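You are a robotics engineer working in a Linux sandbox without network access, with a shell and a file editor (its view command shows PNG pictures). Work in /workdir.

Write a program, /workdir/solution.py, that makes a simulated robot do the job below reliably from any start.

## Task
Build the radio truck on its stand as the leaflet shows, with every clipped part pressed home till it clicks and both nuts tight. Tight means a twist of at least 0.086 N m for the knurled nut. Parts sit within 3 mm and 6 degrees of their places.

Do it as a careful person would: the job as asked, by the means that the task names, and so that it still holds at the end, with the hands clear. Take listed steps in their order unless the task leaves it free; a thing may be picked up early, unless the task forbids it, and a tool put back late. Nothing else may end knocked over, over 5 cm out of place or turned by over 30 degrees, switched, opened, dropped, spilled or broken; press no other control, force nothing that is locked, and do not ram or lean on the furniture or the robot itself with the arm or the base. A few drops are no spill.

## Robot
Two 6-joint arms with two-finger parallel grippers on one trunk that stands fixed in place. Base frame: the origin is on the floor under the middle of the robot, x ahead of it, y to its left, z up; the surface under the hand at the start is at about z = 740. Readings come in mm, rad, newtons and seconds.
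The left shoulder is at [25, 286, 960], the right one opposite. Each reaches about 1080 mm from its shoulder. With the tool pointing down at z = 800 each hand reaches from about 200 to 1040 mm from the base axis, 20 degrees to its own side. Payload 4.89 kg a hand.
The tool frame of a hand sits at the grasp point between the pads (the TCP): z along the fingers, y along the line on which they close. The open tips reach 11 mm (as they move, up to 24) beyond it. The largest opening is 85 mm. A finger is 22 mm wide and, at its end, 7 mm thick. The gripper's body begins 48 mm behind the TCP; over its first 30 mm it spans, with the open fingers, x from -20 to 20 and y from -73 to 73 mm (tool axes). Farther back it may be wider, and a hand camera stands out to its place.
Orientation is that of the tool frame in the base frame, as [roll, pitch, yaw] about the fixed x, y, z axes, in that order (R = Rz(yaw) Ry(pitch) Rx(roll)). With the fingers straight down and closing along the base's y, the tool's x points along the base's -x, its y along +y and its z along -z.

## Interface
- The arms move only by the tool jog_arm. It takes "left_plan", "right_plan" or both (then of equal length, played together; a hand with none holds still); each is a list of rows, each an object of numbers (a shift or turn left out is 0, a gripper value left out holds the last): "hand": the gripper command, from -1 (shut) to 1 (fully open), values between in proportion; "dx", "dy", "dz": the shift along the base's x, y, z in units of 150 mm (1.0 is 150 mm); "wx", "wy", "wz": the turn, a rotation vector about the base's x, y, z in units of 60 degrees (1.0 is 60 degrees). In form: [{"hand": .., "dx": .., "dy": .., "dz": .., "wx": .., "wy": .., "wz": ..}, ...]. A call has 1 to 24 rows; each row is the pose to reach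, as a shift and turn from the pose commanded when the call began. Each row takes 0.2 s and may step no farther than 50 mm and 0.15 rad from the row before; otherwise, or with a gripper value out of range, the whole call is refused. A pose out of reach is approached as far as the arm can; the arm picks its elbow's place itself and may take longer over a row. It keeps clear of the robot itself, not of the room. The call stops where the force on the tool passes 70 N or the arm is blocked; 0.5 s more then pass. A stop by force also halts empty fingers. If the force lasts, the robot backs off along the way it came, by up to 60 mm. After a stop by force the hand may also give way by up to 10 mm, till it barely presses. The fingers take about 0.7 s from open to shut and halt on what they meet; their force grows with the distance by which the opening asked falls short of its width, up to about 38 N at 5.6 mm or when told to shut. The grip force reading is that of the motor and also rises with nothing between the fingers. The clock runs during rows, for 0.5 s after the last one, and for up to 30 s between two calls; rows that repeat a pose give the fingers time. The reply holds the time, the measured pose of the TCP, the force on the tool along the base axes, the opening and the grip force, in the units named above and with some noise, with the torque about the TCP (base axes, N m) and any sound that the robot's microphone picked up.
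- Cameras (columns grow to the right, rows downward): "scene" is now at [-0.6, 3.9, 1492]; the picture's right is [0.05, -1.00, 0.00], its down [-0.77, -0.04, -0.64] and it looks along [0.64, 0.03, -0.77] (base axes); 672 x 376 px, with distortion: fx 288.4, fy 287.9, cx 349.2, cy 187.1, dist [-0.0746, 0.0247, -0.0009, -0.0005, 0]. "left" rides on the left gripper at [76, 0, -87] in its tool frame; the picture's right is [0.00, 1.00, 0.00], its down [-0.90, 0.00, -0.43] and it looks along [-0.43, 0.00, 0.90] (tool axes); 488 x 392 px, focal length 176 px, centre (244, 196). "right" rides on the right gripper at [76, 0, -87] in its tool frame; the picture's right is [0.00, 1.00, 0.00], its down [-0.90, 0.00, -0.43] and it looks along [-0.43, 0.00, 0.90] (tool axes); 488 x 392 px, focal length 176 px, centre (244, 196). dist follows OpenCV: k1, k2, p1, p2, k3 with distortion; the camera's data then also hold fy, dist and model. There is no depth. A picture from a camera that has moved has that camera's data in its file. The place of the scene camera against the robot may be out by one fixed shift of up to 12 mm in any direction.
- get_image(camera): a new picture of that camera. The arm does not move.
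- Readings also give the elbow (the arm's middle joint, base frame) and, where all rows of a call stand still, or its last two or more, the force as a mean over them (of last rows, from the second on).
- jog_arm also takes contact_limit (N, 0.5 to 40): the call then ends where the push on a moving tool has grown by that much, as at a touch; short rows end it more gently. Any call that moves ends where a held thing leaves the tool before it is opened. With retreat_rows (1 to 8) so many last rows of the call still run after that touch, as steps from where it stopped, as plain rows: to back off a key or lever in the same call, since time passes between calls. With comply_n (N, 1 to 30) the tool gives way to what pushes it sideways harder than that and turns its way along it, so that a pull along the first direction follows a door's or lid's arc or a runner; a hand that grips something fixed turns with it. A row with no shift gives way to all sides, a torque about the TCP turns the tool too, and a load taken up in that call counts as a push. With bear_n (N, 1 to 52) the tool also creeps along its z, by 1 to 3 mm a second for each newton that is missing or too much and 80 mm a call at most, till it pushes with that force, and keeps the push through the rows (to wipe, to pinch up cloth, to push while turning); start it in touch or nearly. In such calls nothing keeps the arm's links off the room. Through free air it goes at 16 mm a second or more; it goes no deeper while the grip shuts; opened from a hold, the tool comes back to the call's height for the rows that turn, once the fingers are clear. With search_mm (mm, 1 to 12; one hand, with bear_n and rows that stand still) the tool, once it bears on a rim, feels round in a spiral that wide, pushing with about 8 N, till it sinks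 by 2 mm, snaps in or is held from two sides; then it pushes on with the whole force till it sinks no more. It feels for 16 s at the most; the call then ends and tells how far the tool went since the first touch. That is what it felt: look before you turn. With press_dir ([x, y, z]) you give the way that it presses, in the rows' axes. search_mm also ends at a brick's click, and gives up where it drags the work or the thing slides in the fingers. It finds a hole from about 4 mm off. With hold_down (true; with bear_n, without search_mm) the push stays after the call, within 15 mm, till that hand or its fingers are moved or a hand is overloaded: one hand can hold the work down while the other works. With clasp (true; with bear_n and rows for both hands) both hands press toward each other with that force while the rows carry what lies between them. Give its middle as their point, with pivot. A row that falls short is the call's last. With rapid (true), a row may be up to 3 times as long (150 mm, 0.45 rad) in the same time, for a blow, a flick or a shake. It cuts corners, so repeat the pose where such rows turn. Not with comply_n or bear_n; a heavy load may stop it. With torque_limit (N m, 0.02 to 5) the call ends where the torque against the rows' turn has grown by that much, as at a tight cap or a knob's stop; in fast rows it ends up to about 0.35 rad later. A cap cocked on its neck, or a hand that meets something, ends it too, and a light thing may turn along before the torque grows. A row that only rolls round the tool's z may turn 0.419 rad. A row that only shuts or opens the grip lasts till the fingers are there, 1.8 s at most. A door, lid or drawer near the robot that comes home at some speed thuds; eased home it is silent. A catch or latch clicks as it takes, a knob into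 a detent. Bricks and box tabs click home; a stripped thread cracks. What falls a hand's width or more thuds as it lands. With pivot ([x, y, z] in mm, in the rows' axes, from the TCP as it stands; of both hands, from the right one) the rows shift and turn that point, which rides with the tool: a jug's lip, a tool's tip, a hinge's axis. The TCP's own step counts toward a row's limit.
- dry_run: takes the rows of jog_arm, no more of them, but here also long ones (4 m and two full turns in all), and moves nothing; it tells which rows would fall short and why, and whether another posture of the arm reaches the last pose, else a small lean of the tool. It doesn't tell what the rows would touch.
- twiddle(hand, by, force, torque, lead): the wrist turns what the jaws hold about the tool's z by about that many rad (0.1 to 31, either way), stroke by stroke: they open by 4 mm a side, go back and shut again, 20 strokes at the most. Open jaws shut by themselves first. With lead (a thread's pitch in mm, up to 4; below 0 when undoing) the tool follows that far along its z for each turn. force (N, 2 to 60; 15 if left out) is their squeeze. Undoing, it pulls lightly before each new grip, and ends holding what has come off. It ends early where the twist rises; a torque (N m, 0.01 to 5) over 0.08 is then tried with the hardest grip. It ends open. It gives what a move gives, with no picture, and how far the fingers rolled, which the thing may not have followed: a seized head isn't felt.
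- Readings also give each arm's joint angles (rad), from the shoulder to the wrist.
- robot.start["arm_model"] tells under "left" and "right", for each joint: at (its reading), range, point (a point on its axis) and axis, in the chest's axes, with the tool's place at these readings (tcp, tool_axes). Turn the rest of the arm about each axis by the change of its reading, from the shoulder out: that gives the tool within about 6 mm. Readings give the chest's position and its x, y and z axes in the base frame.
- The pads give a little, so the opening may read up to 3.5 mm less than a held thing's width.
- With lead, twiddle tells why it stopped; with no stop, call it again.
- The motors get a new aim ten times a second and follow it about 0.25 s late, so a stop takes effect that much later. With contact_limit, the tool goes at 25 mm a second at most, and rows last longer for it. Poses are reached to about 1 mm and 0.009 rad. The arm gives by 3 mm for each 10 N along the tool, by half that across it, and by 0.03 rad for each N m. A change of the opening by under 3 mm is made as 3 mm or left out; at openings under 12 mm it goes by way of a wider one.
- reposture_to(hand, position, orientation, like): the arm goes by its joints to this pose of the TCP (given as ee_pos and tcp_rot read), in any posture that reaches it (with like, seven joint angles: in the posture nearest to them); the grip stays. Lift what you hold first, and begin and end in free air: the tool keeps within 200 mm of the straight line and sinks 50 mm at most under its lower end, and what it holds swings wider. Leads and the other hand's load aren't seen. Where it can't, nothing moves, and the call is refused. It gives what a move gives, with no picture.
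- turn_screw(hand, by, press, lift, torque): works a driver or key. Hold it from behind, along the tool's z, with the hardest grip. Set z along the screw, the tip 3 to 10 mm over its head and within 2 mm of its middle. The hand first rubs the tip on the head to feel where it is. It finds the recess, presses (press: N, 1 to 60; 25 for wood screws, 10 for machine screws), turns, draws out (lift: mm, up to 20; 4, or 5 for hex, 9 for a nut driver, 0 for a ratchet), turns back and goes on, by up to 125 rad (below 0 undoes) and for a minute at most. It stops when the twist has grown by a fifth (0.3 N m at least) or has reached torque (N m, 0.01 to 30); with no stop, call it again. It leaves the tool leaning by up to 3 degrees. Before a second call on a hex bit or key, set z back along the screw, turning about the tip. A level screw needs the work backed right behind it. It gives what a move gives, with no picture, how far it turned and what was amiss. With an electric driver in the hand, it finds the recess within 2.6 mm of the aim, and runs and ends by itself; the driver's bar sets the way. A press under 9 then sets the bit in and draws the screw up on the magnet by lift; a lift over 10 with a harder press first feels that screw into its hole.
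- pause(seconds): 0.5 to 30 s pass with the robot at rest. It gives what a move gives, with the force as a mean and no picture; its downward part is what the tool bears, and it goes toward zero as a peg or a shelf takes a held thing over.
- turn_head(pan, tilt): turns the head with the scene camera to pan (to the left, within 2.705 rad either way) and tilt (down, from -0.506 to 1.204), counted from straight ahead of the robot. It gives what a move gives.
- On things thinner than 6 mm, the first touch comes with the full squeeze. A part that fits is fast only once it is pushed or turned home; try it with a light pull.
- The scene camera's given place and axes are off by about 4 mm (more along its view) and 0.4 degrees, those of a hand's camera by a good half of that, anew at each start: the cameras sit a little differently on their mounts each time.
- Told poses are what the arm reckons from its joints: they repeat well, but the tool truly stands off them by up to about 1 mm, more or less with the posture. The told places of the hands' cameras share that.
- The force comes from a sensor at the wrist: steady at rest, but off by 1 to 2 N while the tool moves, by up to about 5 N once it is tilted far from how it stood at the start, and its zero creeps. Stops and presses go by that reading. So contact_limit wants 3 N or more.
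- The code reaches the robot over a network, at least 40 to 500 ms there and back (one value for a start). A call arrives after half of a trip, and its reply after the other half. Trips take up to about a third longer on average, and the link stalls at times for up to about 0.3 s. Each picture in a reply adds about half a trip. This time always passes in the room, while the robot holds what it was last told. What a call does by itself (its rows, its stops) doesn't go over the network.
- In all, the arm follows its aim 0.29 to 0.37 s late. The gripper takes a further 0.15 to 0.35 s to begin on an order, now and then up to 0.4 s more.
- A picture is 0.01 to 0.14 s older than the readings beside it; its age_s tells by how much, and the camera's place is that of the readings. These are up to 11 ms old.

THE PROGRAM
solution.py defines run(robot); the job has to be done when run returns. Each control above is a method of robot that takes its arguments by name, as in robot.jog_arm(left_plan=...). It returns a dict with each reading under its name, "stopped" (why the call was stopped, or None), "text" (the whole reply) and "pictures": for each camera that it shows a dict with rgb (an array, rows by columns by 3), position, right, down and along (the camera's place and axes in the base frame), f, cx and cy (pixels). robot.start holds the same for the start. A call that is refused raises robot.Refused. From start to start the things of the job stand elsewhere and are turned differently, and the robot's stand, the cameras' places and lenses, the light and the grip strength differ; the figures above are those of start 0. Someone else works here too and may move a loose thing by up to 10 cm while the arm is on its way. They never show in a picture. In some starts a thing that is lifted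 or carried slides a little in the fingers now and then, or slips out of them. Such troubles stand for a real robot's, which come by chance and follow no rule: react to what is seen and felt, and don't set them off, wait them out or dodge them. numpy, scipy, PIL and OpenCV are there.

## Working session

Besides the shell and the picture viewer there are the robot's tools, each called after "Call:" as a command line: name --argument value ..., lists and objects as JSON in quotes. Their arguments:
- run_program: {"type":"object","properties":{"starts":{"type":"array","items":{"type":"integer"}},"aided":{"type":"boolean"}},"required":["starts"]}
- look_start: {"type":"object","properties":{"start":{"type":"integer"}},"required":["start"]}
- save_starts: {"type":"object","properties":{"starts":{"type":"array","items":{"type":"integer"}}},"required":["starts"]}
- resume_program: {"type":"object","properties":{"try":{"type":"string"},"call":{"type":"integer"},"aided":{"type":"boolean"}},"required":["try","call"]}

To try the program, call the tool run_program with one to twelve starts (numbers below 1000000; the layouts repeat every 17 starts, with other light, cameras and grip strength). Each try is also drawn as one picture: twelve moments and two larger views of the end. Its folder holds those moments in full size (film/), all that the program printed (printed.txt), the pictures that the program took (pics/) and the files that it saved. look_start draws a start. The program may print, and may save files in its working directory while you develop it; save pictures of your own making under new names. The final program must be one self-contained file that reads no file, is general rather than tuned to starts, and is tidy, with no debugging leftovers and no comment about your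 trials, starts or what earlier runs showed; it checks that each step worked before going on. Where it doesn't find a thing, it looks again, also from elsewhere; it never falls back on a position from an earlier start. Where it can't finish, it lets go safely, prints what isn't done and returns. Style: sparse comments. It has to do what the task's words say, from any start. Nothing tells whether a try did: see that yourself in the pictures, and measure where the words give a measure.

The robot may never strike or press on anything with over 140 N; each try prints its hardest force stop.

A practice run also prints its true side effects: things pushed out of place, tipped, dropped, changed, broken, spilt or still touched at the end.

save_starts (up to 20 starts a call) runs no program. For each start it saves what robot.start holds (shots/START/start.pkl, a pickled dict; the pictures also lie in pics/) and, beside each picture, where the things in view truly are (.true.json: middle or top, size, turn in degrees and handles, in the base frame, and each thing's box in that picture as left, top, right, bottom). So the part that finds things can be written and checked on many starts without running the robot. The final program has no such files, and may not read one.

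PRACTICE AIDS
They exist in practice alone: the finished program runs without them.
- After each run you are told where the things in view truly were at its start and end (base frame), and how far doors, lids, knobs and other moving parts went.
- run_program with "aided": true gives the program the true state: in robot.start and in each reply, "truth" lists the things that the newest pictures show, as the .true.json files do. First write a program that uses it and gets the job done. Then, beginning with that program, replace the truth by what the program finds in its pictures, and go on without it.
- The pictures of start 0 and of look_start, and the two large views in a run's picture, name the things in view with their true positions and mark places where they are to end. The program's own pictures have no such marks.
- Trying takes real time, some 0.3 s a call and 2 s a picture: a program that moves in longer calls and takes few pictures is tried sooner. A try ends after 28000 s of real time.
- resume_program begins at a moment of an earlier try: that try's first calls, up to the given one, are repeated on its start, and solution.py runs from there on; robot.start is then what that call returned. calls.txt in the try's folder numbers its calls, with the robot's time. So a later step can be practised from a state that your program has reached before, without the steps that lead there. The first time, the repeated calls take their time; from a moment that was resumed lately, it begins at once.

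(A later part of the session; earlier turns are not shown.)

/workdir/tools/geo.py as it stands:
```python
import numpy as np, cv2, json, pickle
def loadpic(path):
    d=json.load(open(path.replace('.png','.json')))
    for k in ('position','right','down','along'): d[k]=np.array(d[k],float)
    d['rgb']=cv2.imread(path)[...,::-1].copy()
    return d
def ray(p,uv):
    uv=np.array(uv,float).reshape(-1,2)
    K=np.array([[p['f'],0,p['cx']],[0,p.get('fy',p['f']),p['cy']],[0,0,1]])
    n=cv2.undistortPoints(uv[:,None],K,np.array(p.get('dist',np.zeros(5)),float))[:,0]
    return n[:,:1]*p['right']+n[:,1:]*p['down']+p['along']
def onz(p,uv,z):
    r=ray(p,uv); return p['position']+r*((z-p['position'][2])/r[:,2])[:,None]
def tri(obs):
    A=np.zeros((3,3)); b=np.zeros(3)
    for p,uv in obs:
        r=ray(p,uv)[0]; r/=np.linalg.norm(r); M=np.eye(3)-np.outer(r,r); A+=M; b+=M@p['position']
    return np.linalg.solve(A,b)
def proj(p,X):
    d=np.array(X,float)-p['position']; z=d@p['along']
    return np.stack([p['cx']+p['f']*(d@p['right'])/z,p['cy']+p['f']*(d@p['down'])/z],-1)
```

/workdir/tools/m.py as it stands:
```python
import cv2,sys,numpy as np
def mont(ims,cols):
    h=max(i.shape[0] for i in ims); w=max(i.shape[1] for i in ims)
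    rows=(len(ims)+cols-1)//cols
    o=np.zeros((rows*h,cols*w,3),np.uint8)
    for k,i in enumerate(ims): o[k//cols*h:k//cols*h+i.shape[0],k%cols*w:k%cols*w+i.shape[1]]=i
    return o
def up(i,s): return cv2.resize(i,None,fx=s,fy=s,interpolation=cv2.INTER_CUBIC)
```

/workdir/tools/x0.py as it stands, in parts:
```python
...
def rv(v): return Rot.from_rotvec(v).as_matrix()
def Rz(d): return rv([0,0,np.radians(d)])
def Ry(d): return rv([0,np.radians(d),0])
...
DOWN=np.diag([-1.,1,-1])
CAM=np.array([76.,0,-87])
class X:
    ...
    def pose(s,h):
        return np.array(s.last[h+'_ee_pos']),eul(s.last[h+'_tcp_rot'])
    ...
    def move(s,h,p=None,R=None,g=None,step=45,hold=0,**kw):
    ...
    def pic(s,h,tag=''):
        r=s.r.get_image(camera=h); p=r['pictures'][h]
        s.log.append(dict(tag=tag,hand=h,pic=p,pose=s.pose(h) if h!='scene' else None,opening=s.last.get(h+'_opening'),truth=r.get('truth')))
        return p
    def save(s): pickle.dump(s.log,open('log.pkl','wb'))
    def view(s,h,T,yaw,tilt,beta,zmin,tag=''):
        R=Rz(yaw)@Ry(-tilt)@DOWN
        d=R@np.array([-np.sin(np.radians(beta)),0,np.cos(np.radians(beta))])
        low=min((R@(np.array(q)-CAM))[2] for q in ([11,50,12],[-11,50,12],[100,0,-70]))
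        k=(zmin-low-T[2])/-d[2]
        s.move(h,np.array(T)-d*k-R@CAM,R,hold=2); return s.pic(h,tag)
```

View /workdir/v/a.png

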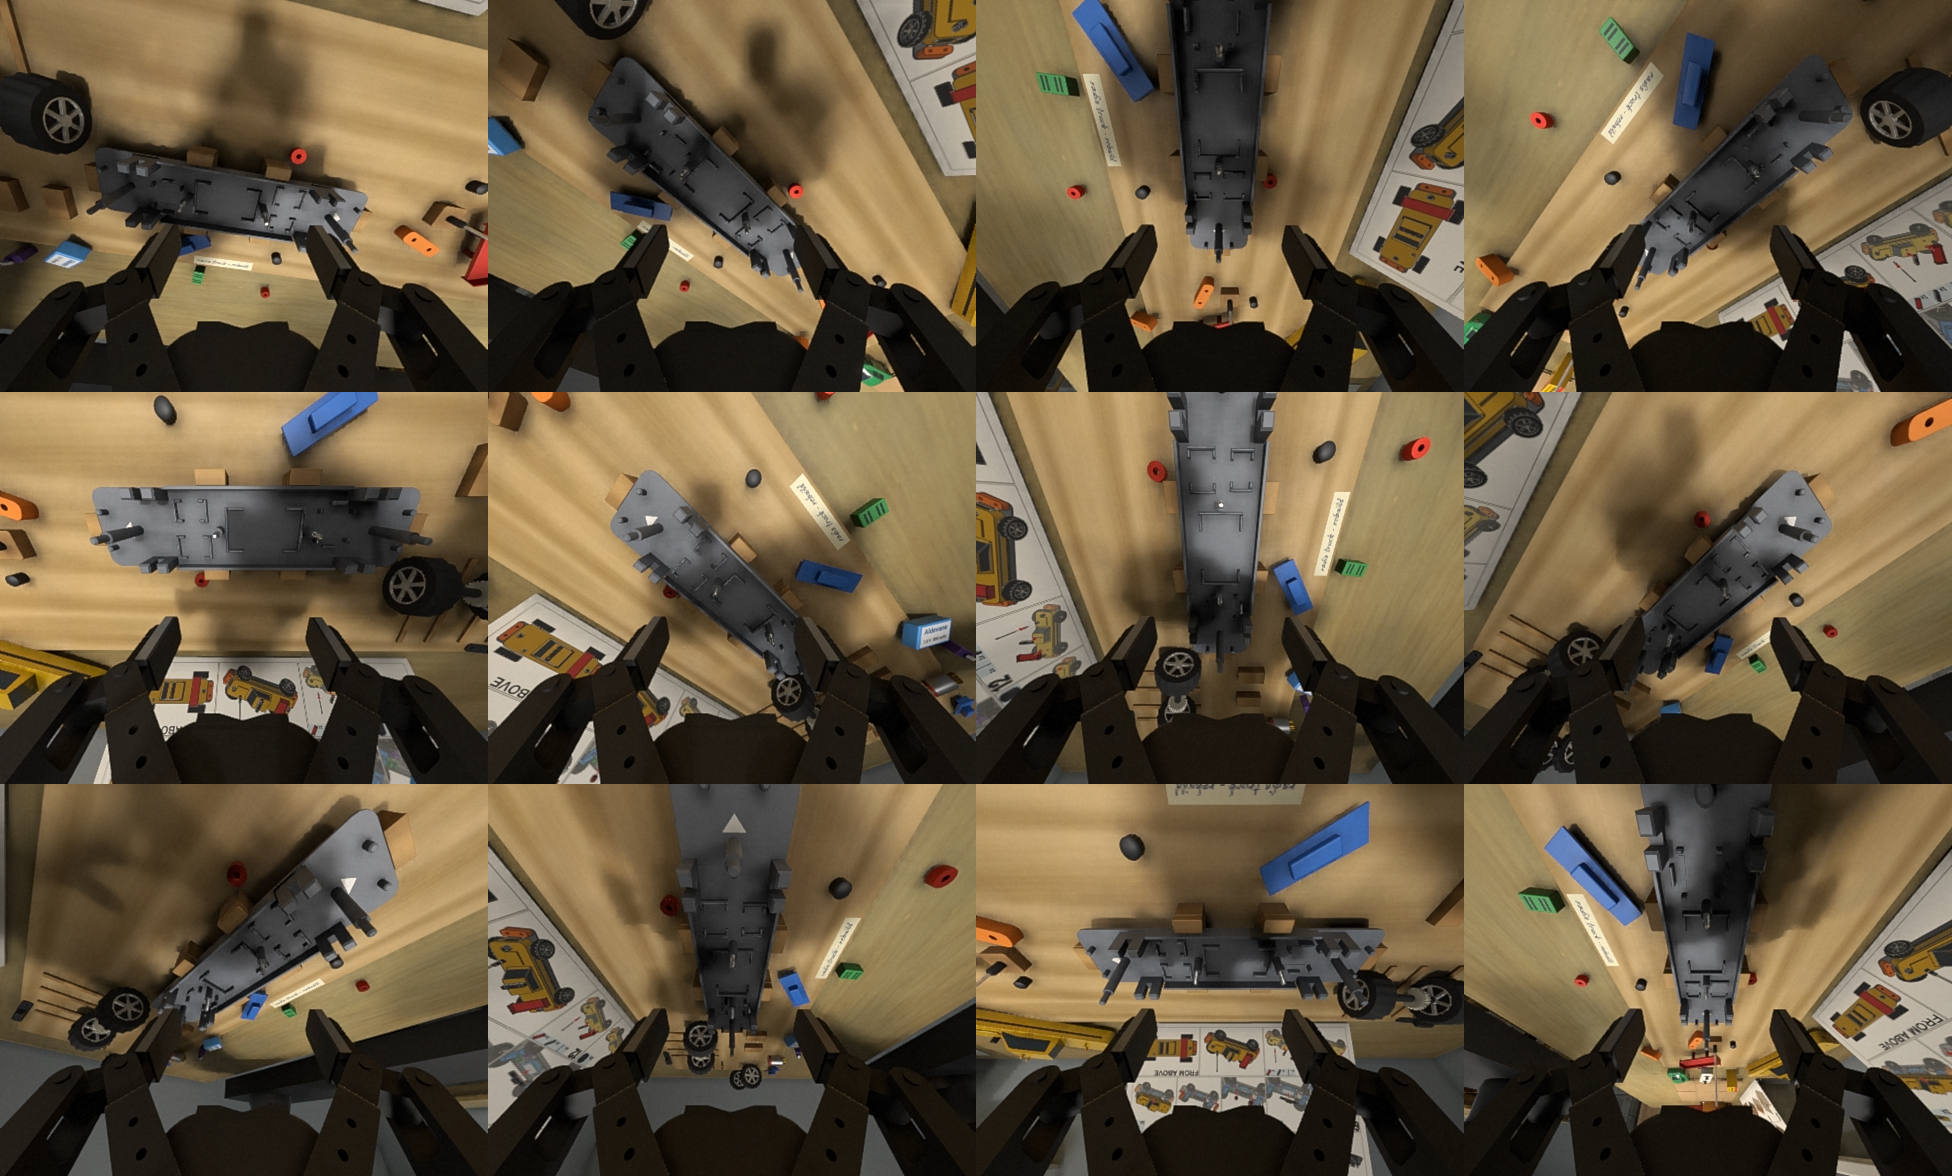

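```bash
cd /workdir; cat > tools/ba.py <<'E'
import sys,pickle; sys.path.insert(0,'/workdir/tools')
from m import *
from geo import *
exec(open('/workdir/tools/x0.py').read())
from scipy.optimize import least_squares
def C_of(p): return np.stack([p['right'],p['down'],p['along']],1)
def orth(M):
    u,_,v=np.linalg.svd(M); return u@v
def matches(L,maxd=400):
    sift=cv2.SIFT_create(contrastThreshold=.015,enable_precise_upscale=True); F=[]
    for l in L:
        g=cv2.cvtColor(l['pic']['rgb'],cv2.COLOR_RGB2GRAY); m=np.full(g.shape,255,np.uint8); m[300:]=0; m[220:,:185]=0; m[220:,303:]=0
        k,d=sift.detectAndCompute(g,m); F.append((np.array([q.pt for q in k]),d))
    bf=cv2.BFMatcher(); out=[]
    for i in range(len(L)):
        for j in range(i):
            pi,pj=L[i]['pic'],L[j]['pic']
            ms=[a for a,b in bf.knnMatch(F[i][1],F[j][1],k=2) if a.distance<.75*b.distance]
            if len(ms)<3: continue
            a=F[i][0][[m.queryIdx for m in ms]]; b=F[j][0][[m.trainIdx for m in ms]]
            ra,rb=ray(pi,a),ray(pj,b); n=np.cross(ra,rb); s=np.linalg.norm(n,axis=1); n/=s[:,None]+1e-9
            B=pj['position']-pi['position']; gap=n@B
            ta=np.einsum('ij,ij->i',np.cross(B,rb),n)/(s+1e-9); X=pi['position']+ra*ta[:,None]
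            ok=(abs(gap)<7)&(ta>40)&(ta<400)&(X[:,2]>730)&(s>.15)
            for k in np.where(ok)[0]: out.append((i,j,*a[k],*b[k]))
    return np.array(out)
def solve(L,M,mode):
    if mode=='cam':
        P=np.array([l['pic']['position'] for l in L]); C=np.array([orth(C_of(l['pic'])) for l in L])
    else:
        C0=orth(np.array([[0,-.9025,-.4308],[1,0,0],[0,-.4308,.9025]]))
        P=np.array([l['pose'][0]+l['pose'][1]@[75.7,0,-86.6] for l in L]); C=np.array([l['pose'][1]@C0 for l in L])
    i,j=M[:,0].astype(int),M[:,1].astype(int)
    def res(x):
        P2=P+C@x[:3]; C2=C@rv(x[3:6]/1000); f=175.7+x[6]; c=np.array([244,196])+x[7:9]
        def r(uv):
            n=(uv-c)/f; n=n*(1+x[9]/100*(n**2).sum(1))[:,None]
            return np.c_[n,np.ones(len(n))]
        ra=np.einsum('nij,nj->ni',C2[i],r(M[:,2:4])); rb=np.einsum('nij,nj->ni',C2[j],r(M[:,4:6]))
        n=np.cross(ra,rb); s=np.linalg.norm(n,axis=1); n/=s[:,None]; B=P2[j]-P2[i]
        ta=np.einsum('ij,ij->i',np.cross(B,rb),n)/s
        return np.einsum('ij,ij->i',n,B)/ta*175
    s=least_squares(res,np.zeros(10),loss='cauchy',f_scale=.5)
    print(mode,s.x.round(2),np.median(abs(s.fun)),len(M))
    s=least_squares(lambda x:res(np.r_[x,0,-.5,-.5,0]),np.zeros(6),loss='cauchy',f_scale=.5)
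    print(mode,s.x.round(2),np.median(abs(s.fun)),len(M))
if __name__=='__main__':
    L=pickle.load(open(sys.argv[1],'rb')); M=matches(L)
    solve(L,M,'cam'); solve(L,M,'tool')
E
time python3 tools/ba.py runs/005_start0/log.pkl
```

```text
cam [ 0.07 -0.02  1.52 -1.15  0.35 -5.44  1.13 -0.51  0.27 -0.23] 0.45502809856125825 4085
cam [ 0.08 -0.18  3.06  1.78  0.36 -5.46] 0.4550738344372858 4085
tool [ 0.06  0.09  1.52  0.68 -1.8  -3.74  0.78 -0.82  0.01 -0.22] 0.4637501214463018 4085
tool [ 0.28 -0.03  2.63  2.45 -1.42 -3.9 ] 0.46166221704841953 4085
real	0m3.829s
user	0m5.714s
sys	0m0.431s
```

Call:
save_starts --starts '[17,18,19,20,23,34,35,1000,1001,50000,50001,999999]'

```text
shots/17: start.pkl, pics/000_scene.true.json, pics/000_right.true.json, pics/000_left.true.json
shots/18: start.pkl, pics/000_scene.true.json, pics/000_right.true.json, pics/000_left.true.json
shots/19: start.pkl, pics/000_scene.true.json, pics/000_right.true.json, pics/000_left.true.json
shots/20: start.pkl, pics/000_scene.true.json, pics/000_right.true.json, pics/000_left.true.json
shots/23: start.pkl, pics/000_scene.true.json, pics/000_right.true.json, pics/000_left.true.json
shots/34: start.pkl, pics/000_scene.true.json, pics/000_right.true.json, pics/000_left.true.json
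shots/35: start.pkl, pics/000_scene.true.json, pics/000_right.true.json, pics/000_left.true.json
shots/1000: start.pkl, pics/000_scene.true.json, pics/000_right.true.json, pics/000_left.true.json
shots/1001: start.pkl, pics/000_scene.true.json, pics/000_right.true.json, pics/000_left.true.json
shots/50000: start.pkl, pics/000_scene.true.json, pics/000_right.true.json, pics/000_left.true.json
shots/50001: start.pkl, pics/000_scene.true.json, pics/000_right.true.json, pics/000_left.true.json
shots/999999: start.pkl, pics/000_scene.true.json, pics/000_right.true.json, pics/000_left.true.json
```

```bash
cd /workdir; python3 -c "
import json
for k in [17,18,19,20,23,34,35,1000,1001,50000,50001,999999]:
    a=json.load(open(f'shots/{k}/pics/000_scene.true.json'))['things']; b=json.load(open(f'shots/{k%17}/pics/000_scene.true.json'))['things']
    print(k,k%17,[(x['centre'],x['yaw'],x['tilt'],y['centre'],y['yaw'],y['tilt']) for x,y in zip(a,b) if x['centre']!=y['centre'] or x['yaw']!=y['yaw']][:3])
"
python3 -c "
import sys; sys.path.insert(0,'tools')
from m import *
ks=[0,17,34,1,18,35,1000,1001,50000,50001,999999,23]
cv2.imwrite('v/a.png',mont([cv2.imread(f'shots/{k}/pics/000_left.png')[::-1,::-1] for k in ks],4))
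"
```

```text
17 0 []
18 1 []
19 2 [([792.0, -66.0, 761.0], 94.0, 0, [678.0, -313.0, 761.0], 129.0, 0), ([678.0, -313.0, 761.0], 129.0, 0, [834.0, -328.0, 757.0], -9.0, 0)]
20 3 [([685.0, 332.0, 763.0], 166.0, 0, [685.0, 333.0, 763.0], 166.0, 0), ([548.0, 165.0, 759.0], -3.0, 16, [547.0, 165.0, 759.0], -3.0, 16)]
23 6 []
34 0 []
35 1 [([815.0, 314.0, 778.0], 109.0, 8, [815.0, 315.0, 778.0], 109.0, 8), ([461.0, 206.0, 749.0], -16.0, 0, [461.0, 206.0, 749.0], -15.0, 0), ([816.0, -341.0, 783.0], 136.0, 7, [816.0, -340.0, 783.0], 136.0, 7)]
1000 14 []
1001 15 [([827.0, -301.0, 756.0], -58.0, 18, [826.0, -301.0, 756.0], -58.0, 18)]
50000 3 [([685.0, 332.0, 763.0], 166.0, 0, [685.0, 333.0, 763.0], 166.0, 0), ([548.0, 165.0, 759.0], -3.0, 16, [547.0, 165.0, 759.0], -3.0, 16), ([621.0, 80.0, 760.0], 75.0, 0, [924.0, -272.0, 746.0], 165.0, 0)]
50001 4 [([807.0, 68.0, 760.0], 75.0, 0, [807.0, 68.0, 760.0], 74.0, 0), ([803.0, 119.0, 761.0], -70.0, 0, [725.0, -240.0, 771.0], -135.0, 0)]
999999 8 [([461.0, -133.0, 746.0], 141.0, 0, [461.0, -134.0, 746.0], 141.0, 0)]
```

View /workdir/v/a.png

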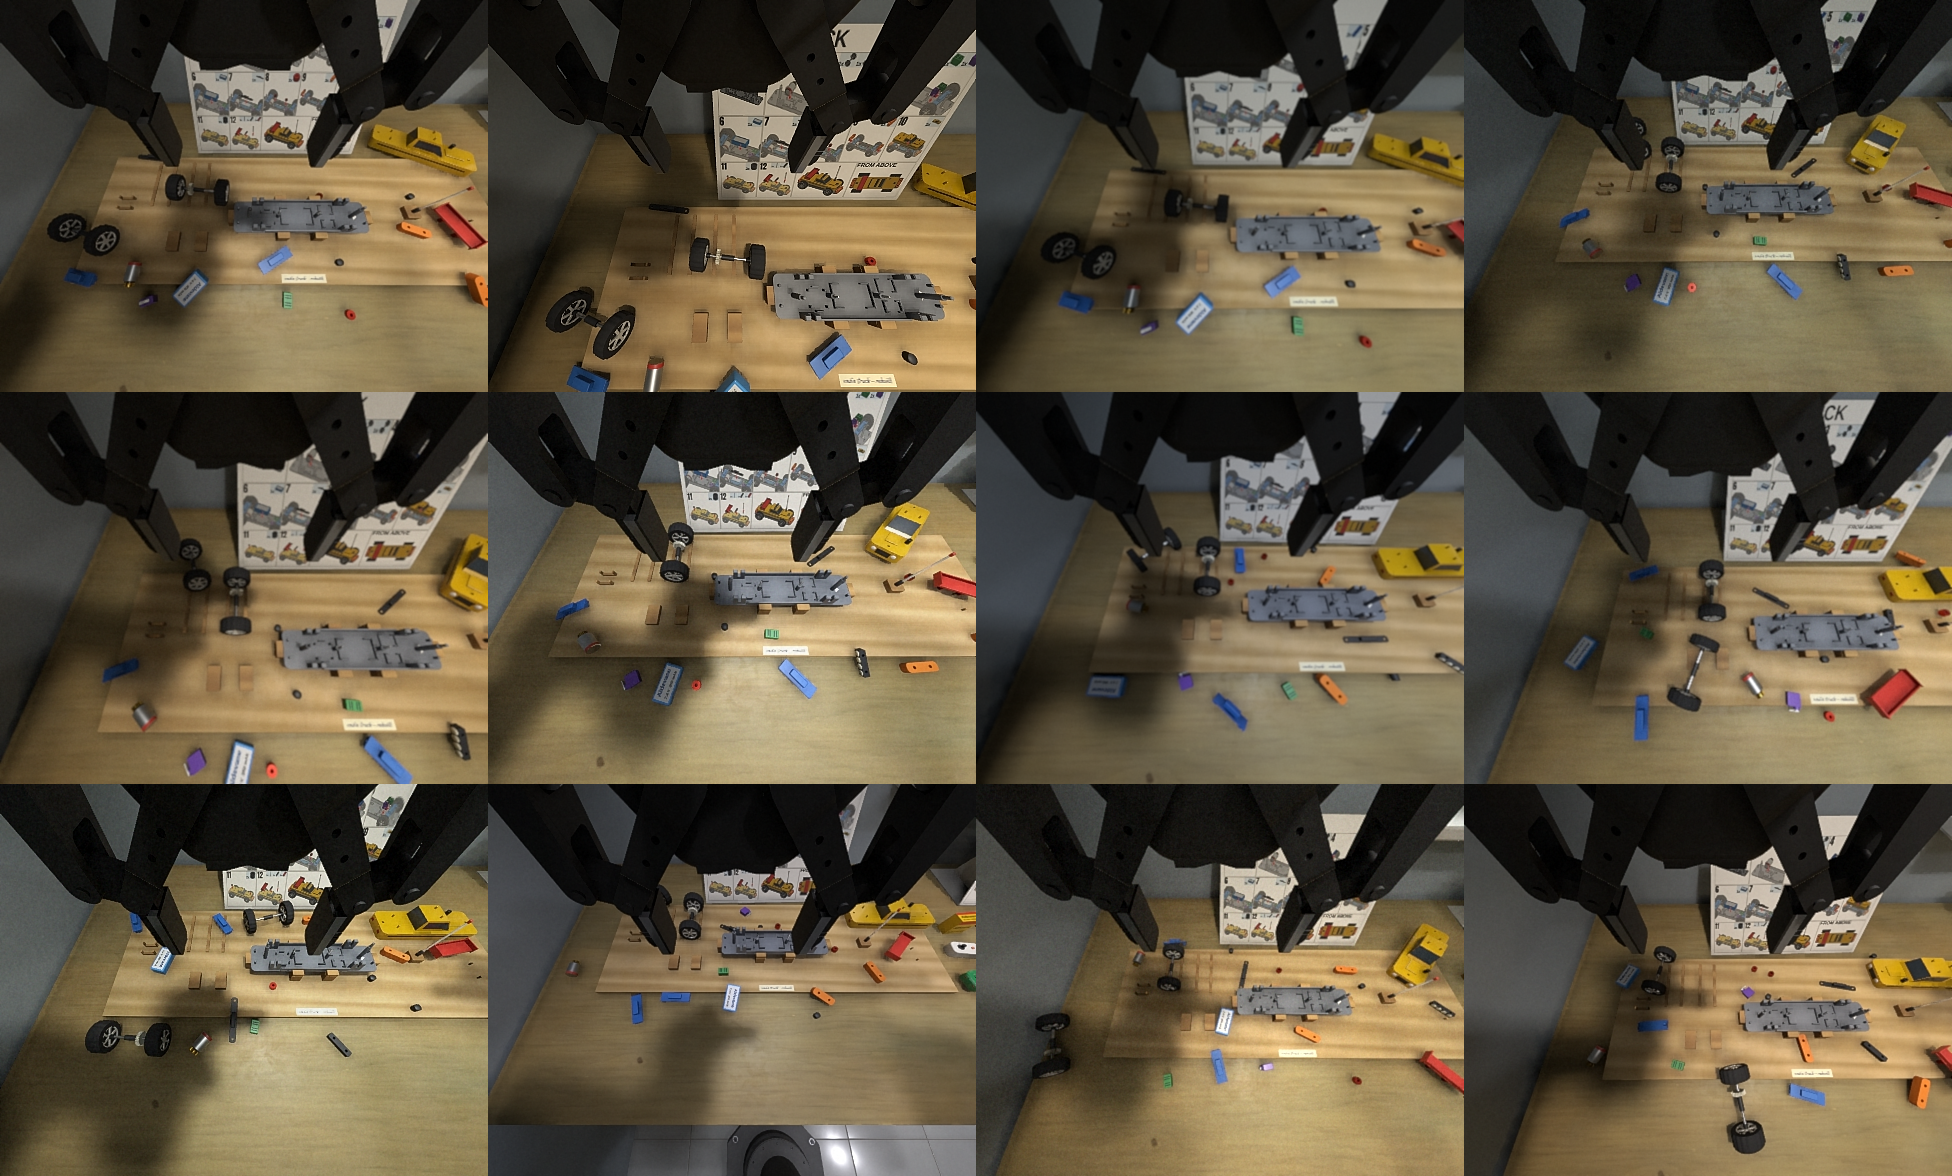

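```bash
cd /workdir; cat > tools/ortho.py <<'E'
import sys,pickle; sys.path.insert(0,'/workdir/tools')
from ba import *
def cal(L,x):
    out=[]
    for l in L:
        p=dict(l['pic']); C=orth(C_of(p)); p['position']=p['position']+C@x[:3]; C=C@rv(np.array(x[3:6])/1000)
        p['right'],p['down'],p['along']=C.T; p['cx']=243.5; p['cy']=195.5; out.append(p)
    return out
GM=np.ones((392,488),np.float32); GM[300:]=0; GM[220:,:190]=0; GM[220:,298:]=0
def ortho(P,o,ex,ey,w,h,S,power=4,grid=10,gain=None):
    o,ex,ey=[np.array(a,float) for a in (o,ex,ey)]; n=np.cross(ex,ey)
    u,v=np.meshgrid(np.arange(int(w*S))/S-w/2,h/2-np.arange(int(h*S))/S)
    X=o+ex*u[...,None]+ey*v[...,None]; acc=0; W=1e-12
    for p in P:
        m=proj(p,X).astype(np.float32); d=p['position']-X; r=np.linalg.norm(d,axis=2)
        wt=(np.clip(d@n/r,0,1)*100/r)**power*cv2.remap(GM,m[...,0],m[...,1],cv2.INTER_LINEAR)*(d@p['along']<0)
        acc=acc+cv2.remap(p['rgb'][...,::-1],m[...,0],m[...,1],cv2.INTER_CUBIC)*wt[...,None]; W=W+wt
    im=acc/W[...,None]; im=np.clip(255*(im/255*(gain or 230/np.percentile(im,99)))**.8,0,255).astype(np.uint8)
    if grid:
        for a in np.arange(-np.floor(w/2/grid)*grid,w/2,grid):
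            for b in np.arange(-np.floor(h/2/grid)*grid,h/2,grid):
                cv2.circle(im,(int((a+w/2)*S),int((h/2-b)*S)),1,(0,255,0),-1)
            cv2.putText(im,str(int(a)),(int((a+w/2)*S)-8,12),0,.4,(0,255,255))
        for b in np.arange(-np.floor(h/2/grid)*grid,h/2,grid): cv2.putText(im,str(int(b)),(0,int((h/2-b)*S)+4),0,.4,(0,255,255))
    return im
E
python3 - <<'E'
import sys; sys.path.insert(0,'/workdir/tools')
from ortho import *
L=pickle.load(open('runs/005_start0/log.pkl','rb')); P=cal(L,[0.08,-0.18,3.06,1.78,0.36,-5.46])
cv2.imwrite('v/a.png',mont([ortho(P,[585,35,z],[0,-1,0],[1,0,0],280,100,5,power=3) for z in (776,780,784,788)],1))
E
```

```text
(no output)
```

View /workdir/v/a.png

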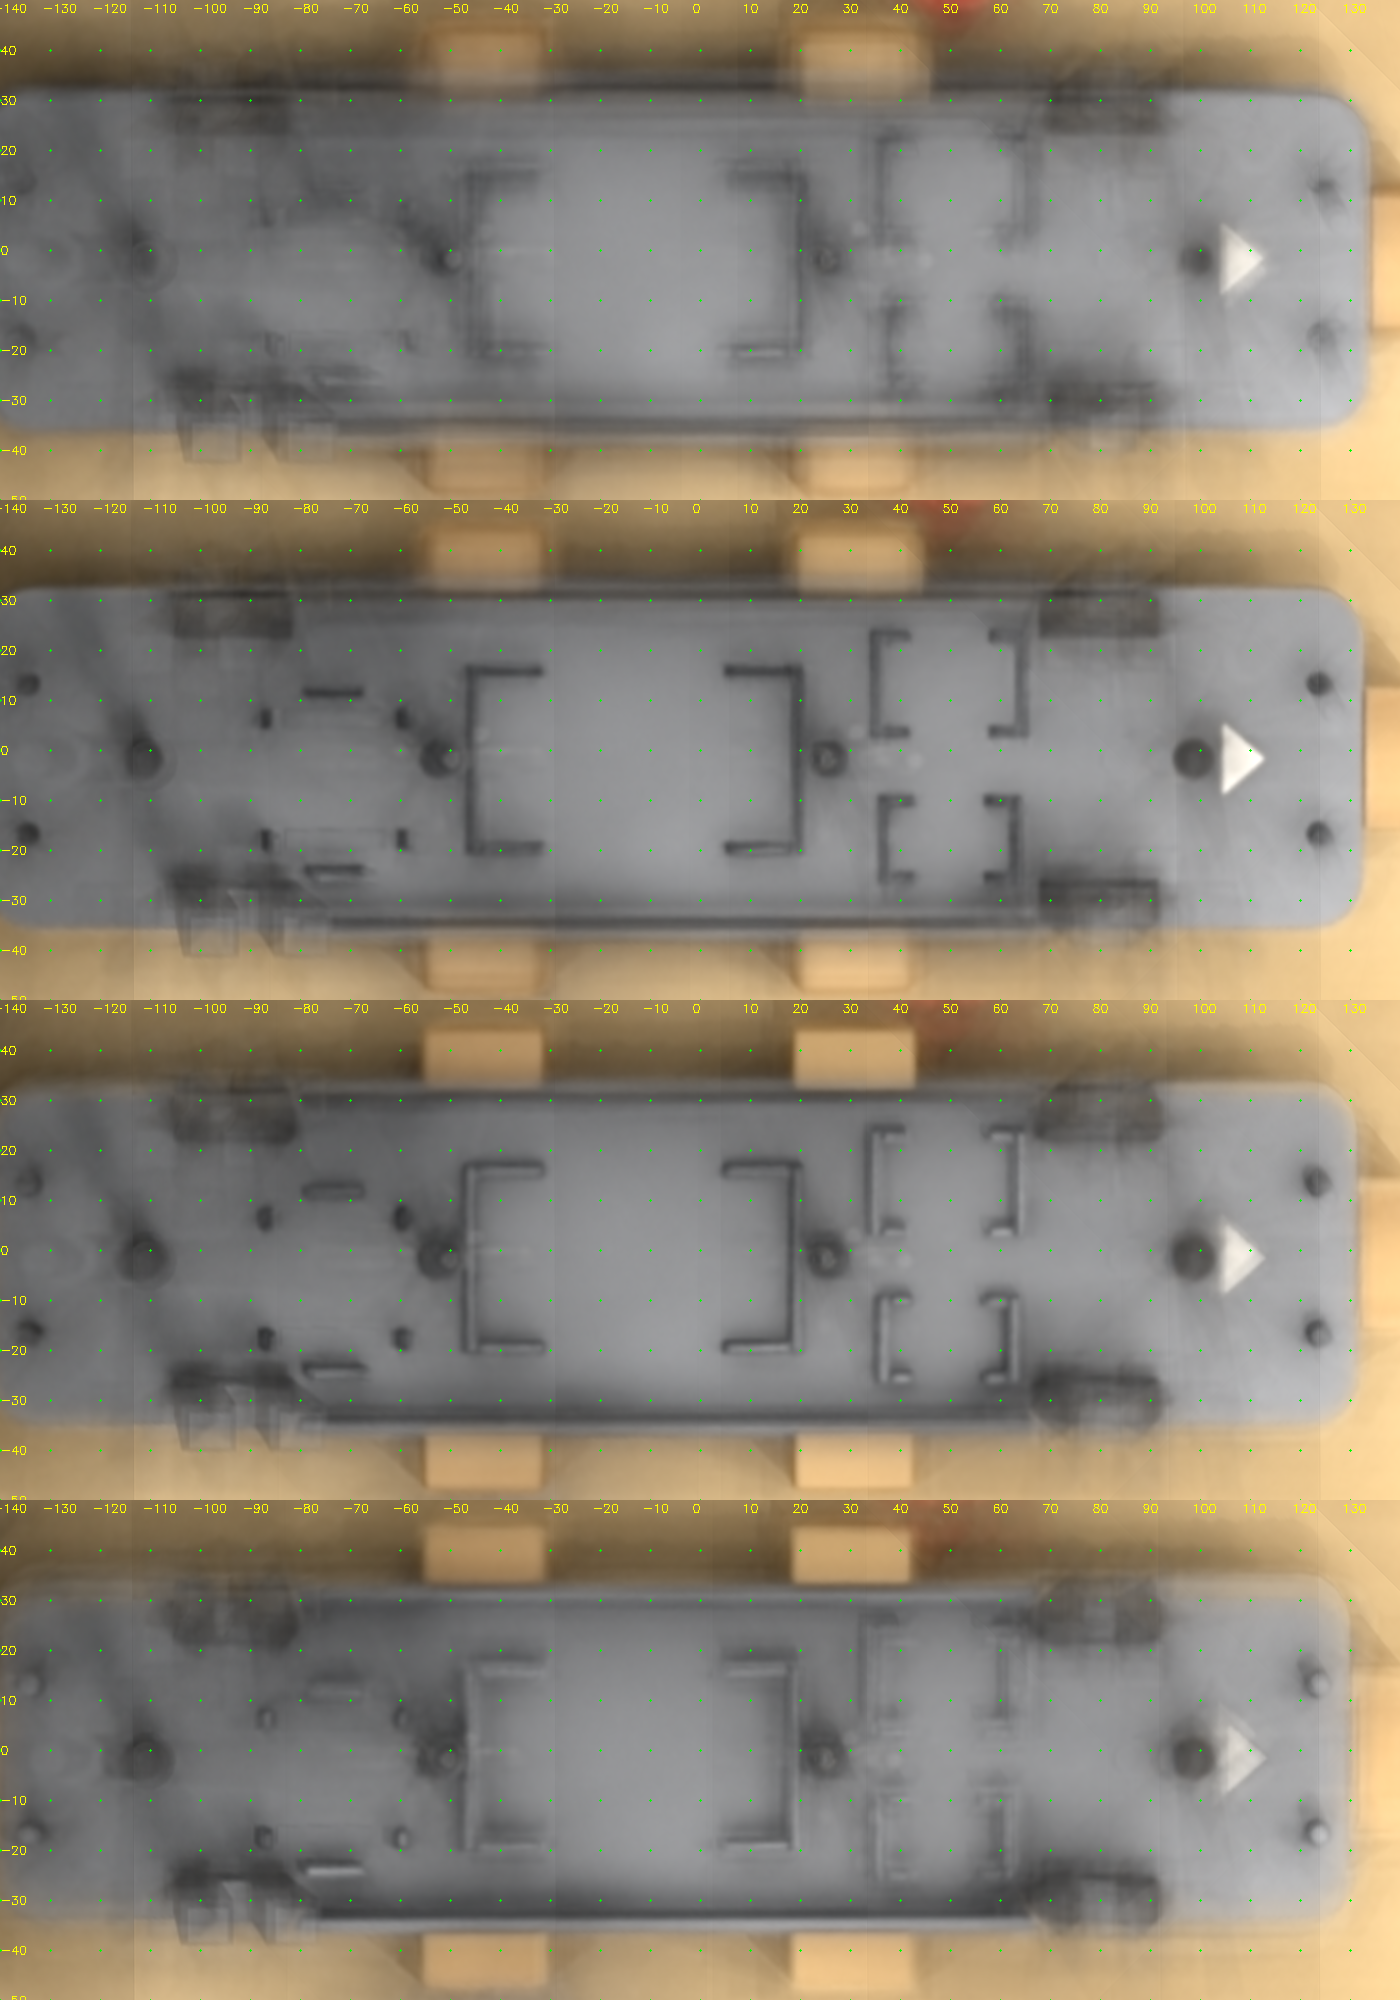

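```bash
cd /workdir; python3 - <<'E'
import sys; sys.path.insert(0,'/workdir/tools')
from ortho import *
L=pickle.load(open('runs/005_start0/log.pkl','rb')); P=cal(L,[0.08,-0.18,3.06,1.78,0.36,-5.46])
o=np.array([583.3,40.4,780])
ims=[ortho(P,o+[dy,0,20],[0,-1,0],[0,0,1],290,100,6,power=3) for dy in (0,-34,25)]
cv2.imwrite('v/a.png',mont(ims,1))
E
```

```text
(no output)
```

View /workdir/v/a.png

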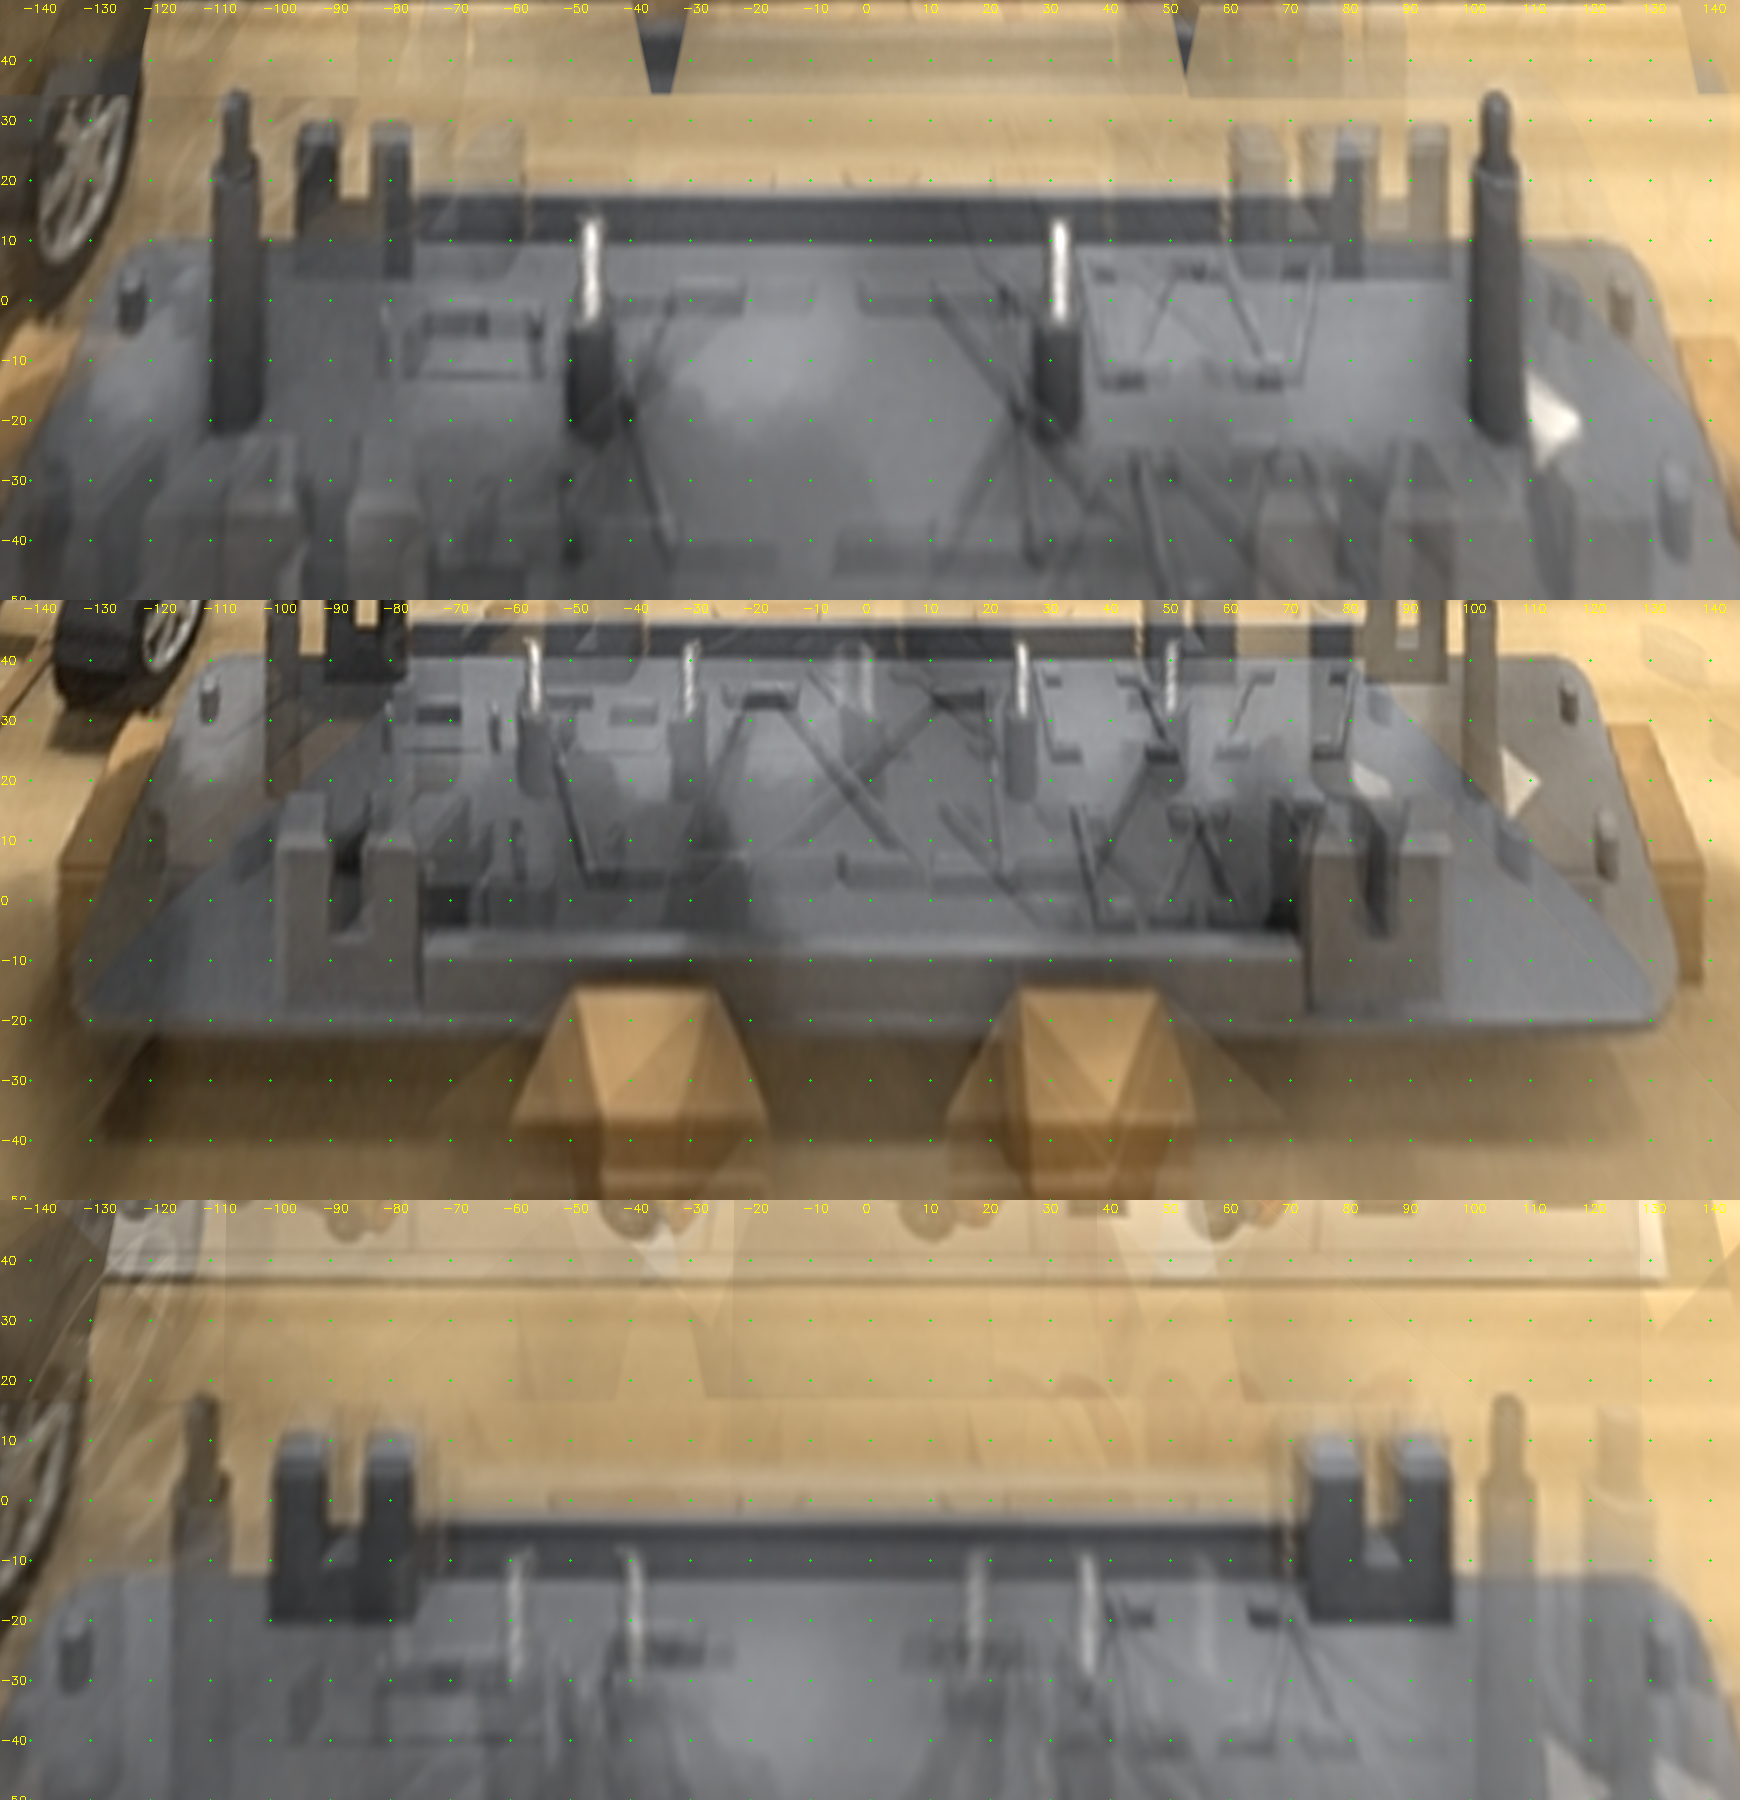

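```bash
cd /workdir; cat tools/x0.py > solution.py; cat >> solution.py <<'E'
def orbit(x,h,T,z,tag,yaws=(-165,-120,-75,-30,15,60,105,150),tilt=30,top=(90,0,-90)):
    def up():
        p,R=x.cmd[h]; x.move(h,[p[0],p[1],max(p[2],930)],R)
    up(); x.move(h,[T[0],T[1],930],Rz(-80)@DOWN)
    for yaw in yaws:
        t=tilt if abs(yaw)>40 else min(tilt,20)
        R=Rz(yaw)@Ry(-t)@DOWN
        if yaw==yaws[0]: x.move(h,[T[0],T[1],930],R)
        x.view(h,T,yaw,t,15,z,tag)
    for yaw in top: x.view(h,T,yaw,10,-5,z,tag)
    up()
def run(robot):
    x=X(robot)
    x.move('right',[450,-450,1050])
    orbit(x,'left',[643,257,784],850,'gear')
    orbit(x,'left',[750,391,760],822,'strap',yaws=(-165,-120,-75,150),top=(90,0))
    orbit(x,'left',[472,368,766],825,'motor',tilt=35)
    orbit(x,'left',[427,333,755],792,'servo',yaws=(-30,15,60,105,150),top=(90,0))
    orbit(x,'left',[499,95,766],845,'keeper',tilt=35)
    orbit(x,'left',[429,75,748],785,'receiver',yaws=(-75,-30,15,60,105),top=(90,0))
    orbit(x,'left',[406,-38,746],775,'nut',yaws=(-75,15,105),top=(0,))
    x.move('left',[400,300,1000],DOWN)
    x.move('right',[500,-300,1000])
    orbit(x,'right',[783,-307,790],890,'body',yaws=(-150,-120,-75,-30,15,60,105,150),tilt=25)
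    orbit(x,'right',[560,-260,765],890,'spoiler',yaws=(-150,-120,-75,-30,15,60,105,150),tilt=30)
    x.move('right',[400,-100,1000],DOWN)
    x.move('right',[350,-100,900],DOWN)
    for g in (1,.5,0,-.5,-.75,-1):
        r=x.move('right',g=g,hold=5); print(g,r['right_opening']); x.pic('right','fing')
    x.move('right',[450,-100,1000],Rz(90)@DOWN)
    R=Rz(-90)@Ry(-64.5)@DOWN
    x.move('left',[450,200,1100],R)
    x.move('left',np.array([450,140,1050])-R@CAM,R)
    for g in (1,-.5):
        for yaw in (90,0):
            x.move('right',None,Rz(yaw)@DOWN,g=g,hold=5); x.pic('left','other'); x.log[-1]['other']=(x.pose('right'),x.last['right_opening'])
    x.save()
E
```

```text
(no output)
```

Call:
run_program --starts '[0]' --aided true

```text
start 0: the program ran to its end; ended at 405 s after 222 calls; force stops 0; side effects: none; picture: runs/007_start0/film.png
truly, at the start (base frame, mm): geared axle middle [643.0, 257.0, 784.0], turned -7.0 degrees; plain axle middle [546.0, 477.0, 778.0], turned -17.0 degrees; battery pack middle [450.0, 255.0, 762.0], turned 134.0 degrees; battery strap middle [750.0, 391.0, 760.0], turned -97.0 degrees; truck body middle [783.0, -307.0, 780.0], turned -119.0 degrees; truck motor middle [472.0, 368.0, 766.0], turned 88.0 degrees; axle keeper middle [499.0, 95.0, 766.0], turned 31.0 degrees; axle keeper middle [467.0, 470.0, 759.0], turned 171.0 degrees; steering servo middle [427.0, 333.0, 755.0], turned 109.0 degrees; receiver middle [429.0, 75.0, 748.0], turned 174.0 degrees; knurled nut middle [406.0, -38.0, 746.0], turned 69.0 degrees; knurled nut middle [639.0, -17.0, 760.0], turned 81.0 degrees; bumper middle [559.0, -204.0, 762.0], turned 159.0 degrees; bumper middle [449.0, -282.0, 760.0], turned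 -71.0 degrees; post stopper middle [640.0, -230.0, 761.0], turned 103.0 degrees; post stopper middle [495.0, -32.0, 761.0], turned 117.0 degrees
truly, at the end (base frame, mm): geared axle middle [643.0, 257.0, 784.0], turned -7.0 degrees; plain axle middle [546.0, 477.0, 778.0], turned -17.0 degrees; battery pack middle [450.0, 255.0, 762.0], turned 134.0 degrees; battery strap middle [750.0, 391.0, 760.0], turned -97.0 degrees; truck body middle [783.0, -307.0, 780.0], turned -119.0 degrees; truck motor middle [472.0, 368.0, 766.0], turned 88.0 degrees; axle keeper middle [499.0, 95.0, 766.0], turned 31.0 degrees; axle keeper middle [467.0, 470.0, 759.0], turned 171.0 degrees; steering servo middle [427.0, 333.0, 755.0], turned 109.0 degrees; receiver middle [429.0, 75.0, 748.0], turned 174.0 degrees; knurled nut middle [353.0, -26.0, 746.0], turned 68.0 degrees; bumper middle [559.0, -204.0, 762.0], turned 159.0 degrees; bumper middle [449.0, -282.0, 760.0], turned -71.0 degrees; post stopper middle [640.0, -230.0, 761.0], turned 103.0 degrees; post stopper middle [495.0, -32.0, 761.0], turned 117.0 degrees; spoiler middle [567.0, -285.0, 771.0], turned 113.0 degrees
STOP stopped in row 3 (left hand): the arm was blocked (forearm on something outside); the commanded pose is now the measured one
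STOP stopped in row 3 (left hand): the arm was blocked (forearm on something outside); the commanded pose is now the measured one
STOP stopped in row 3 (left hand): the arm was blocked; the commanded pose is now the measured one
STOP stopped in row 3 (left hand): the arm was blocked; the commanded pose is now the measured one
STOP stopped in row 3 (left hand): the arm was blocked; the commanded pose is now the measured one
STOP stopped in row 2 (left hand): the arm was blocked (forearm on something outside); the commanded pose is now the measured one
1 85.3
0.5 64.1
0 42.1
-0.5 21.2
-0.75 10.1
-1 0.0
```

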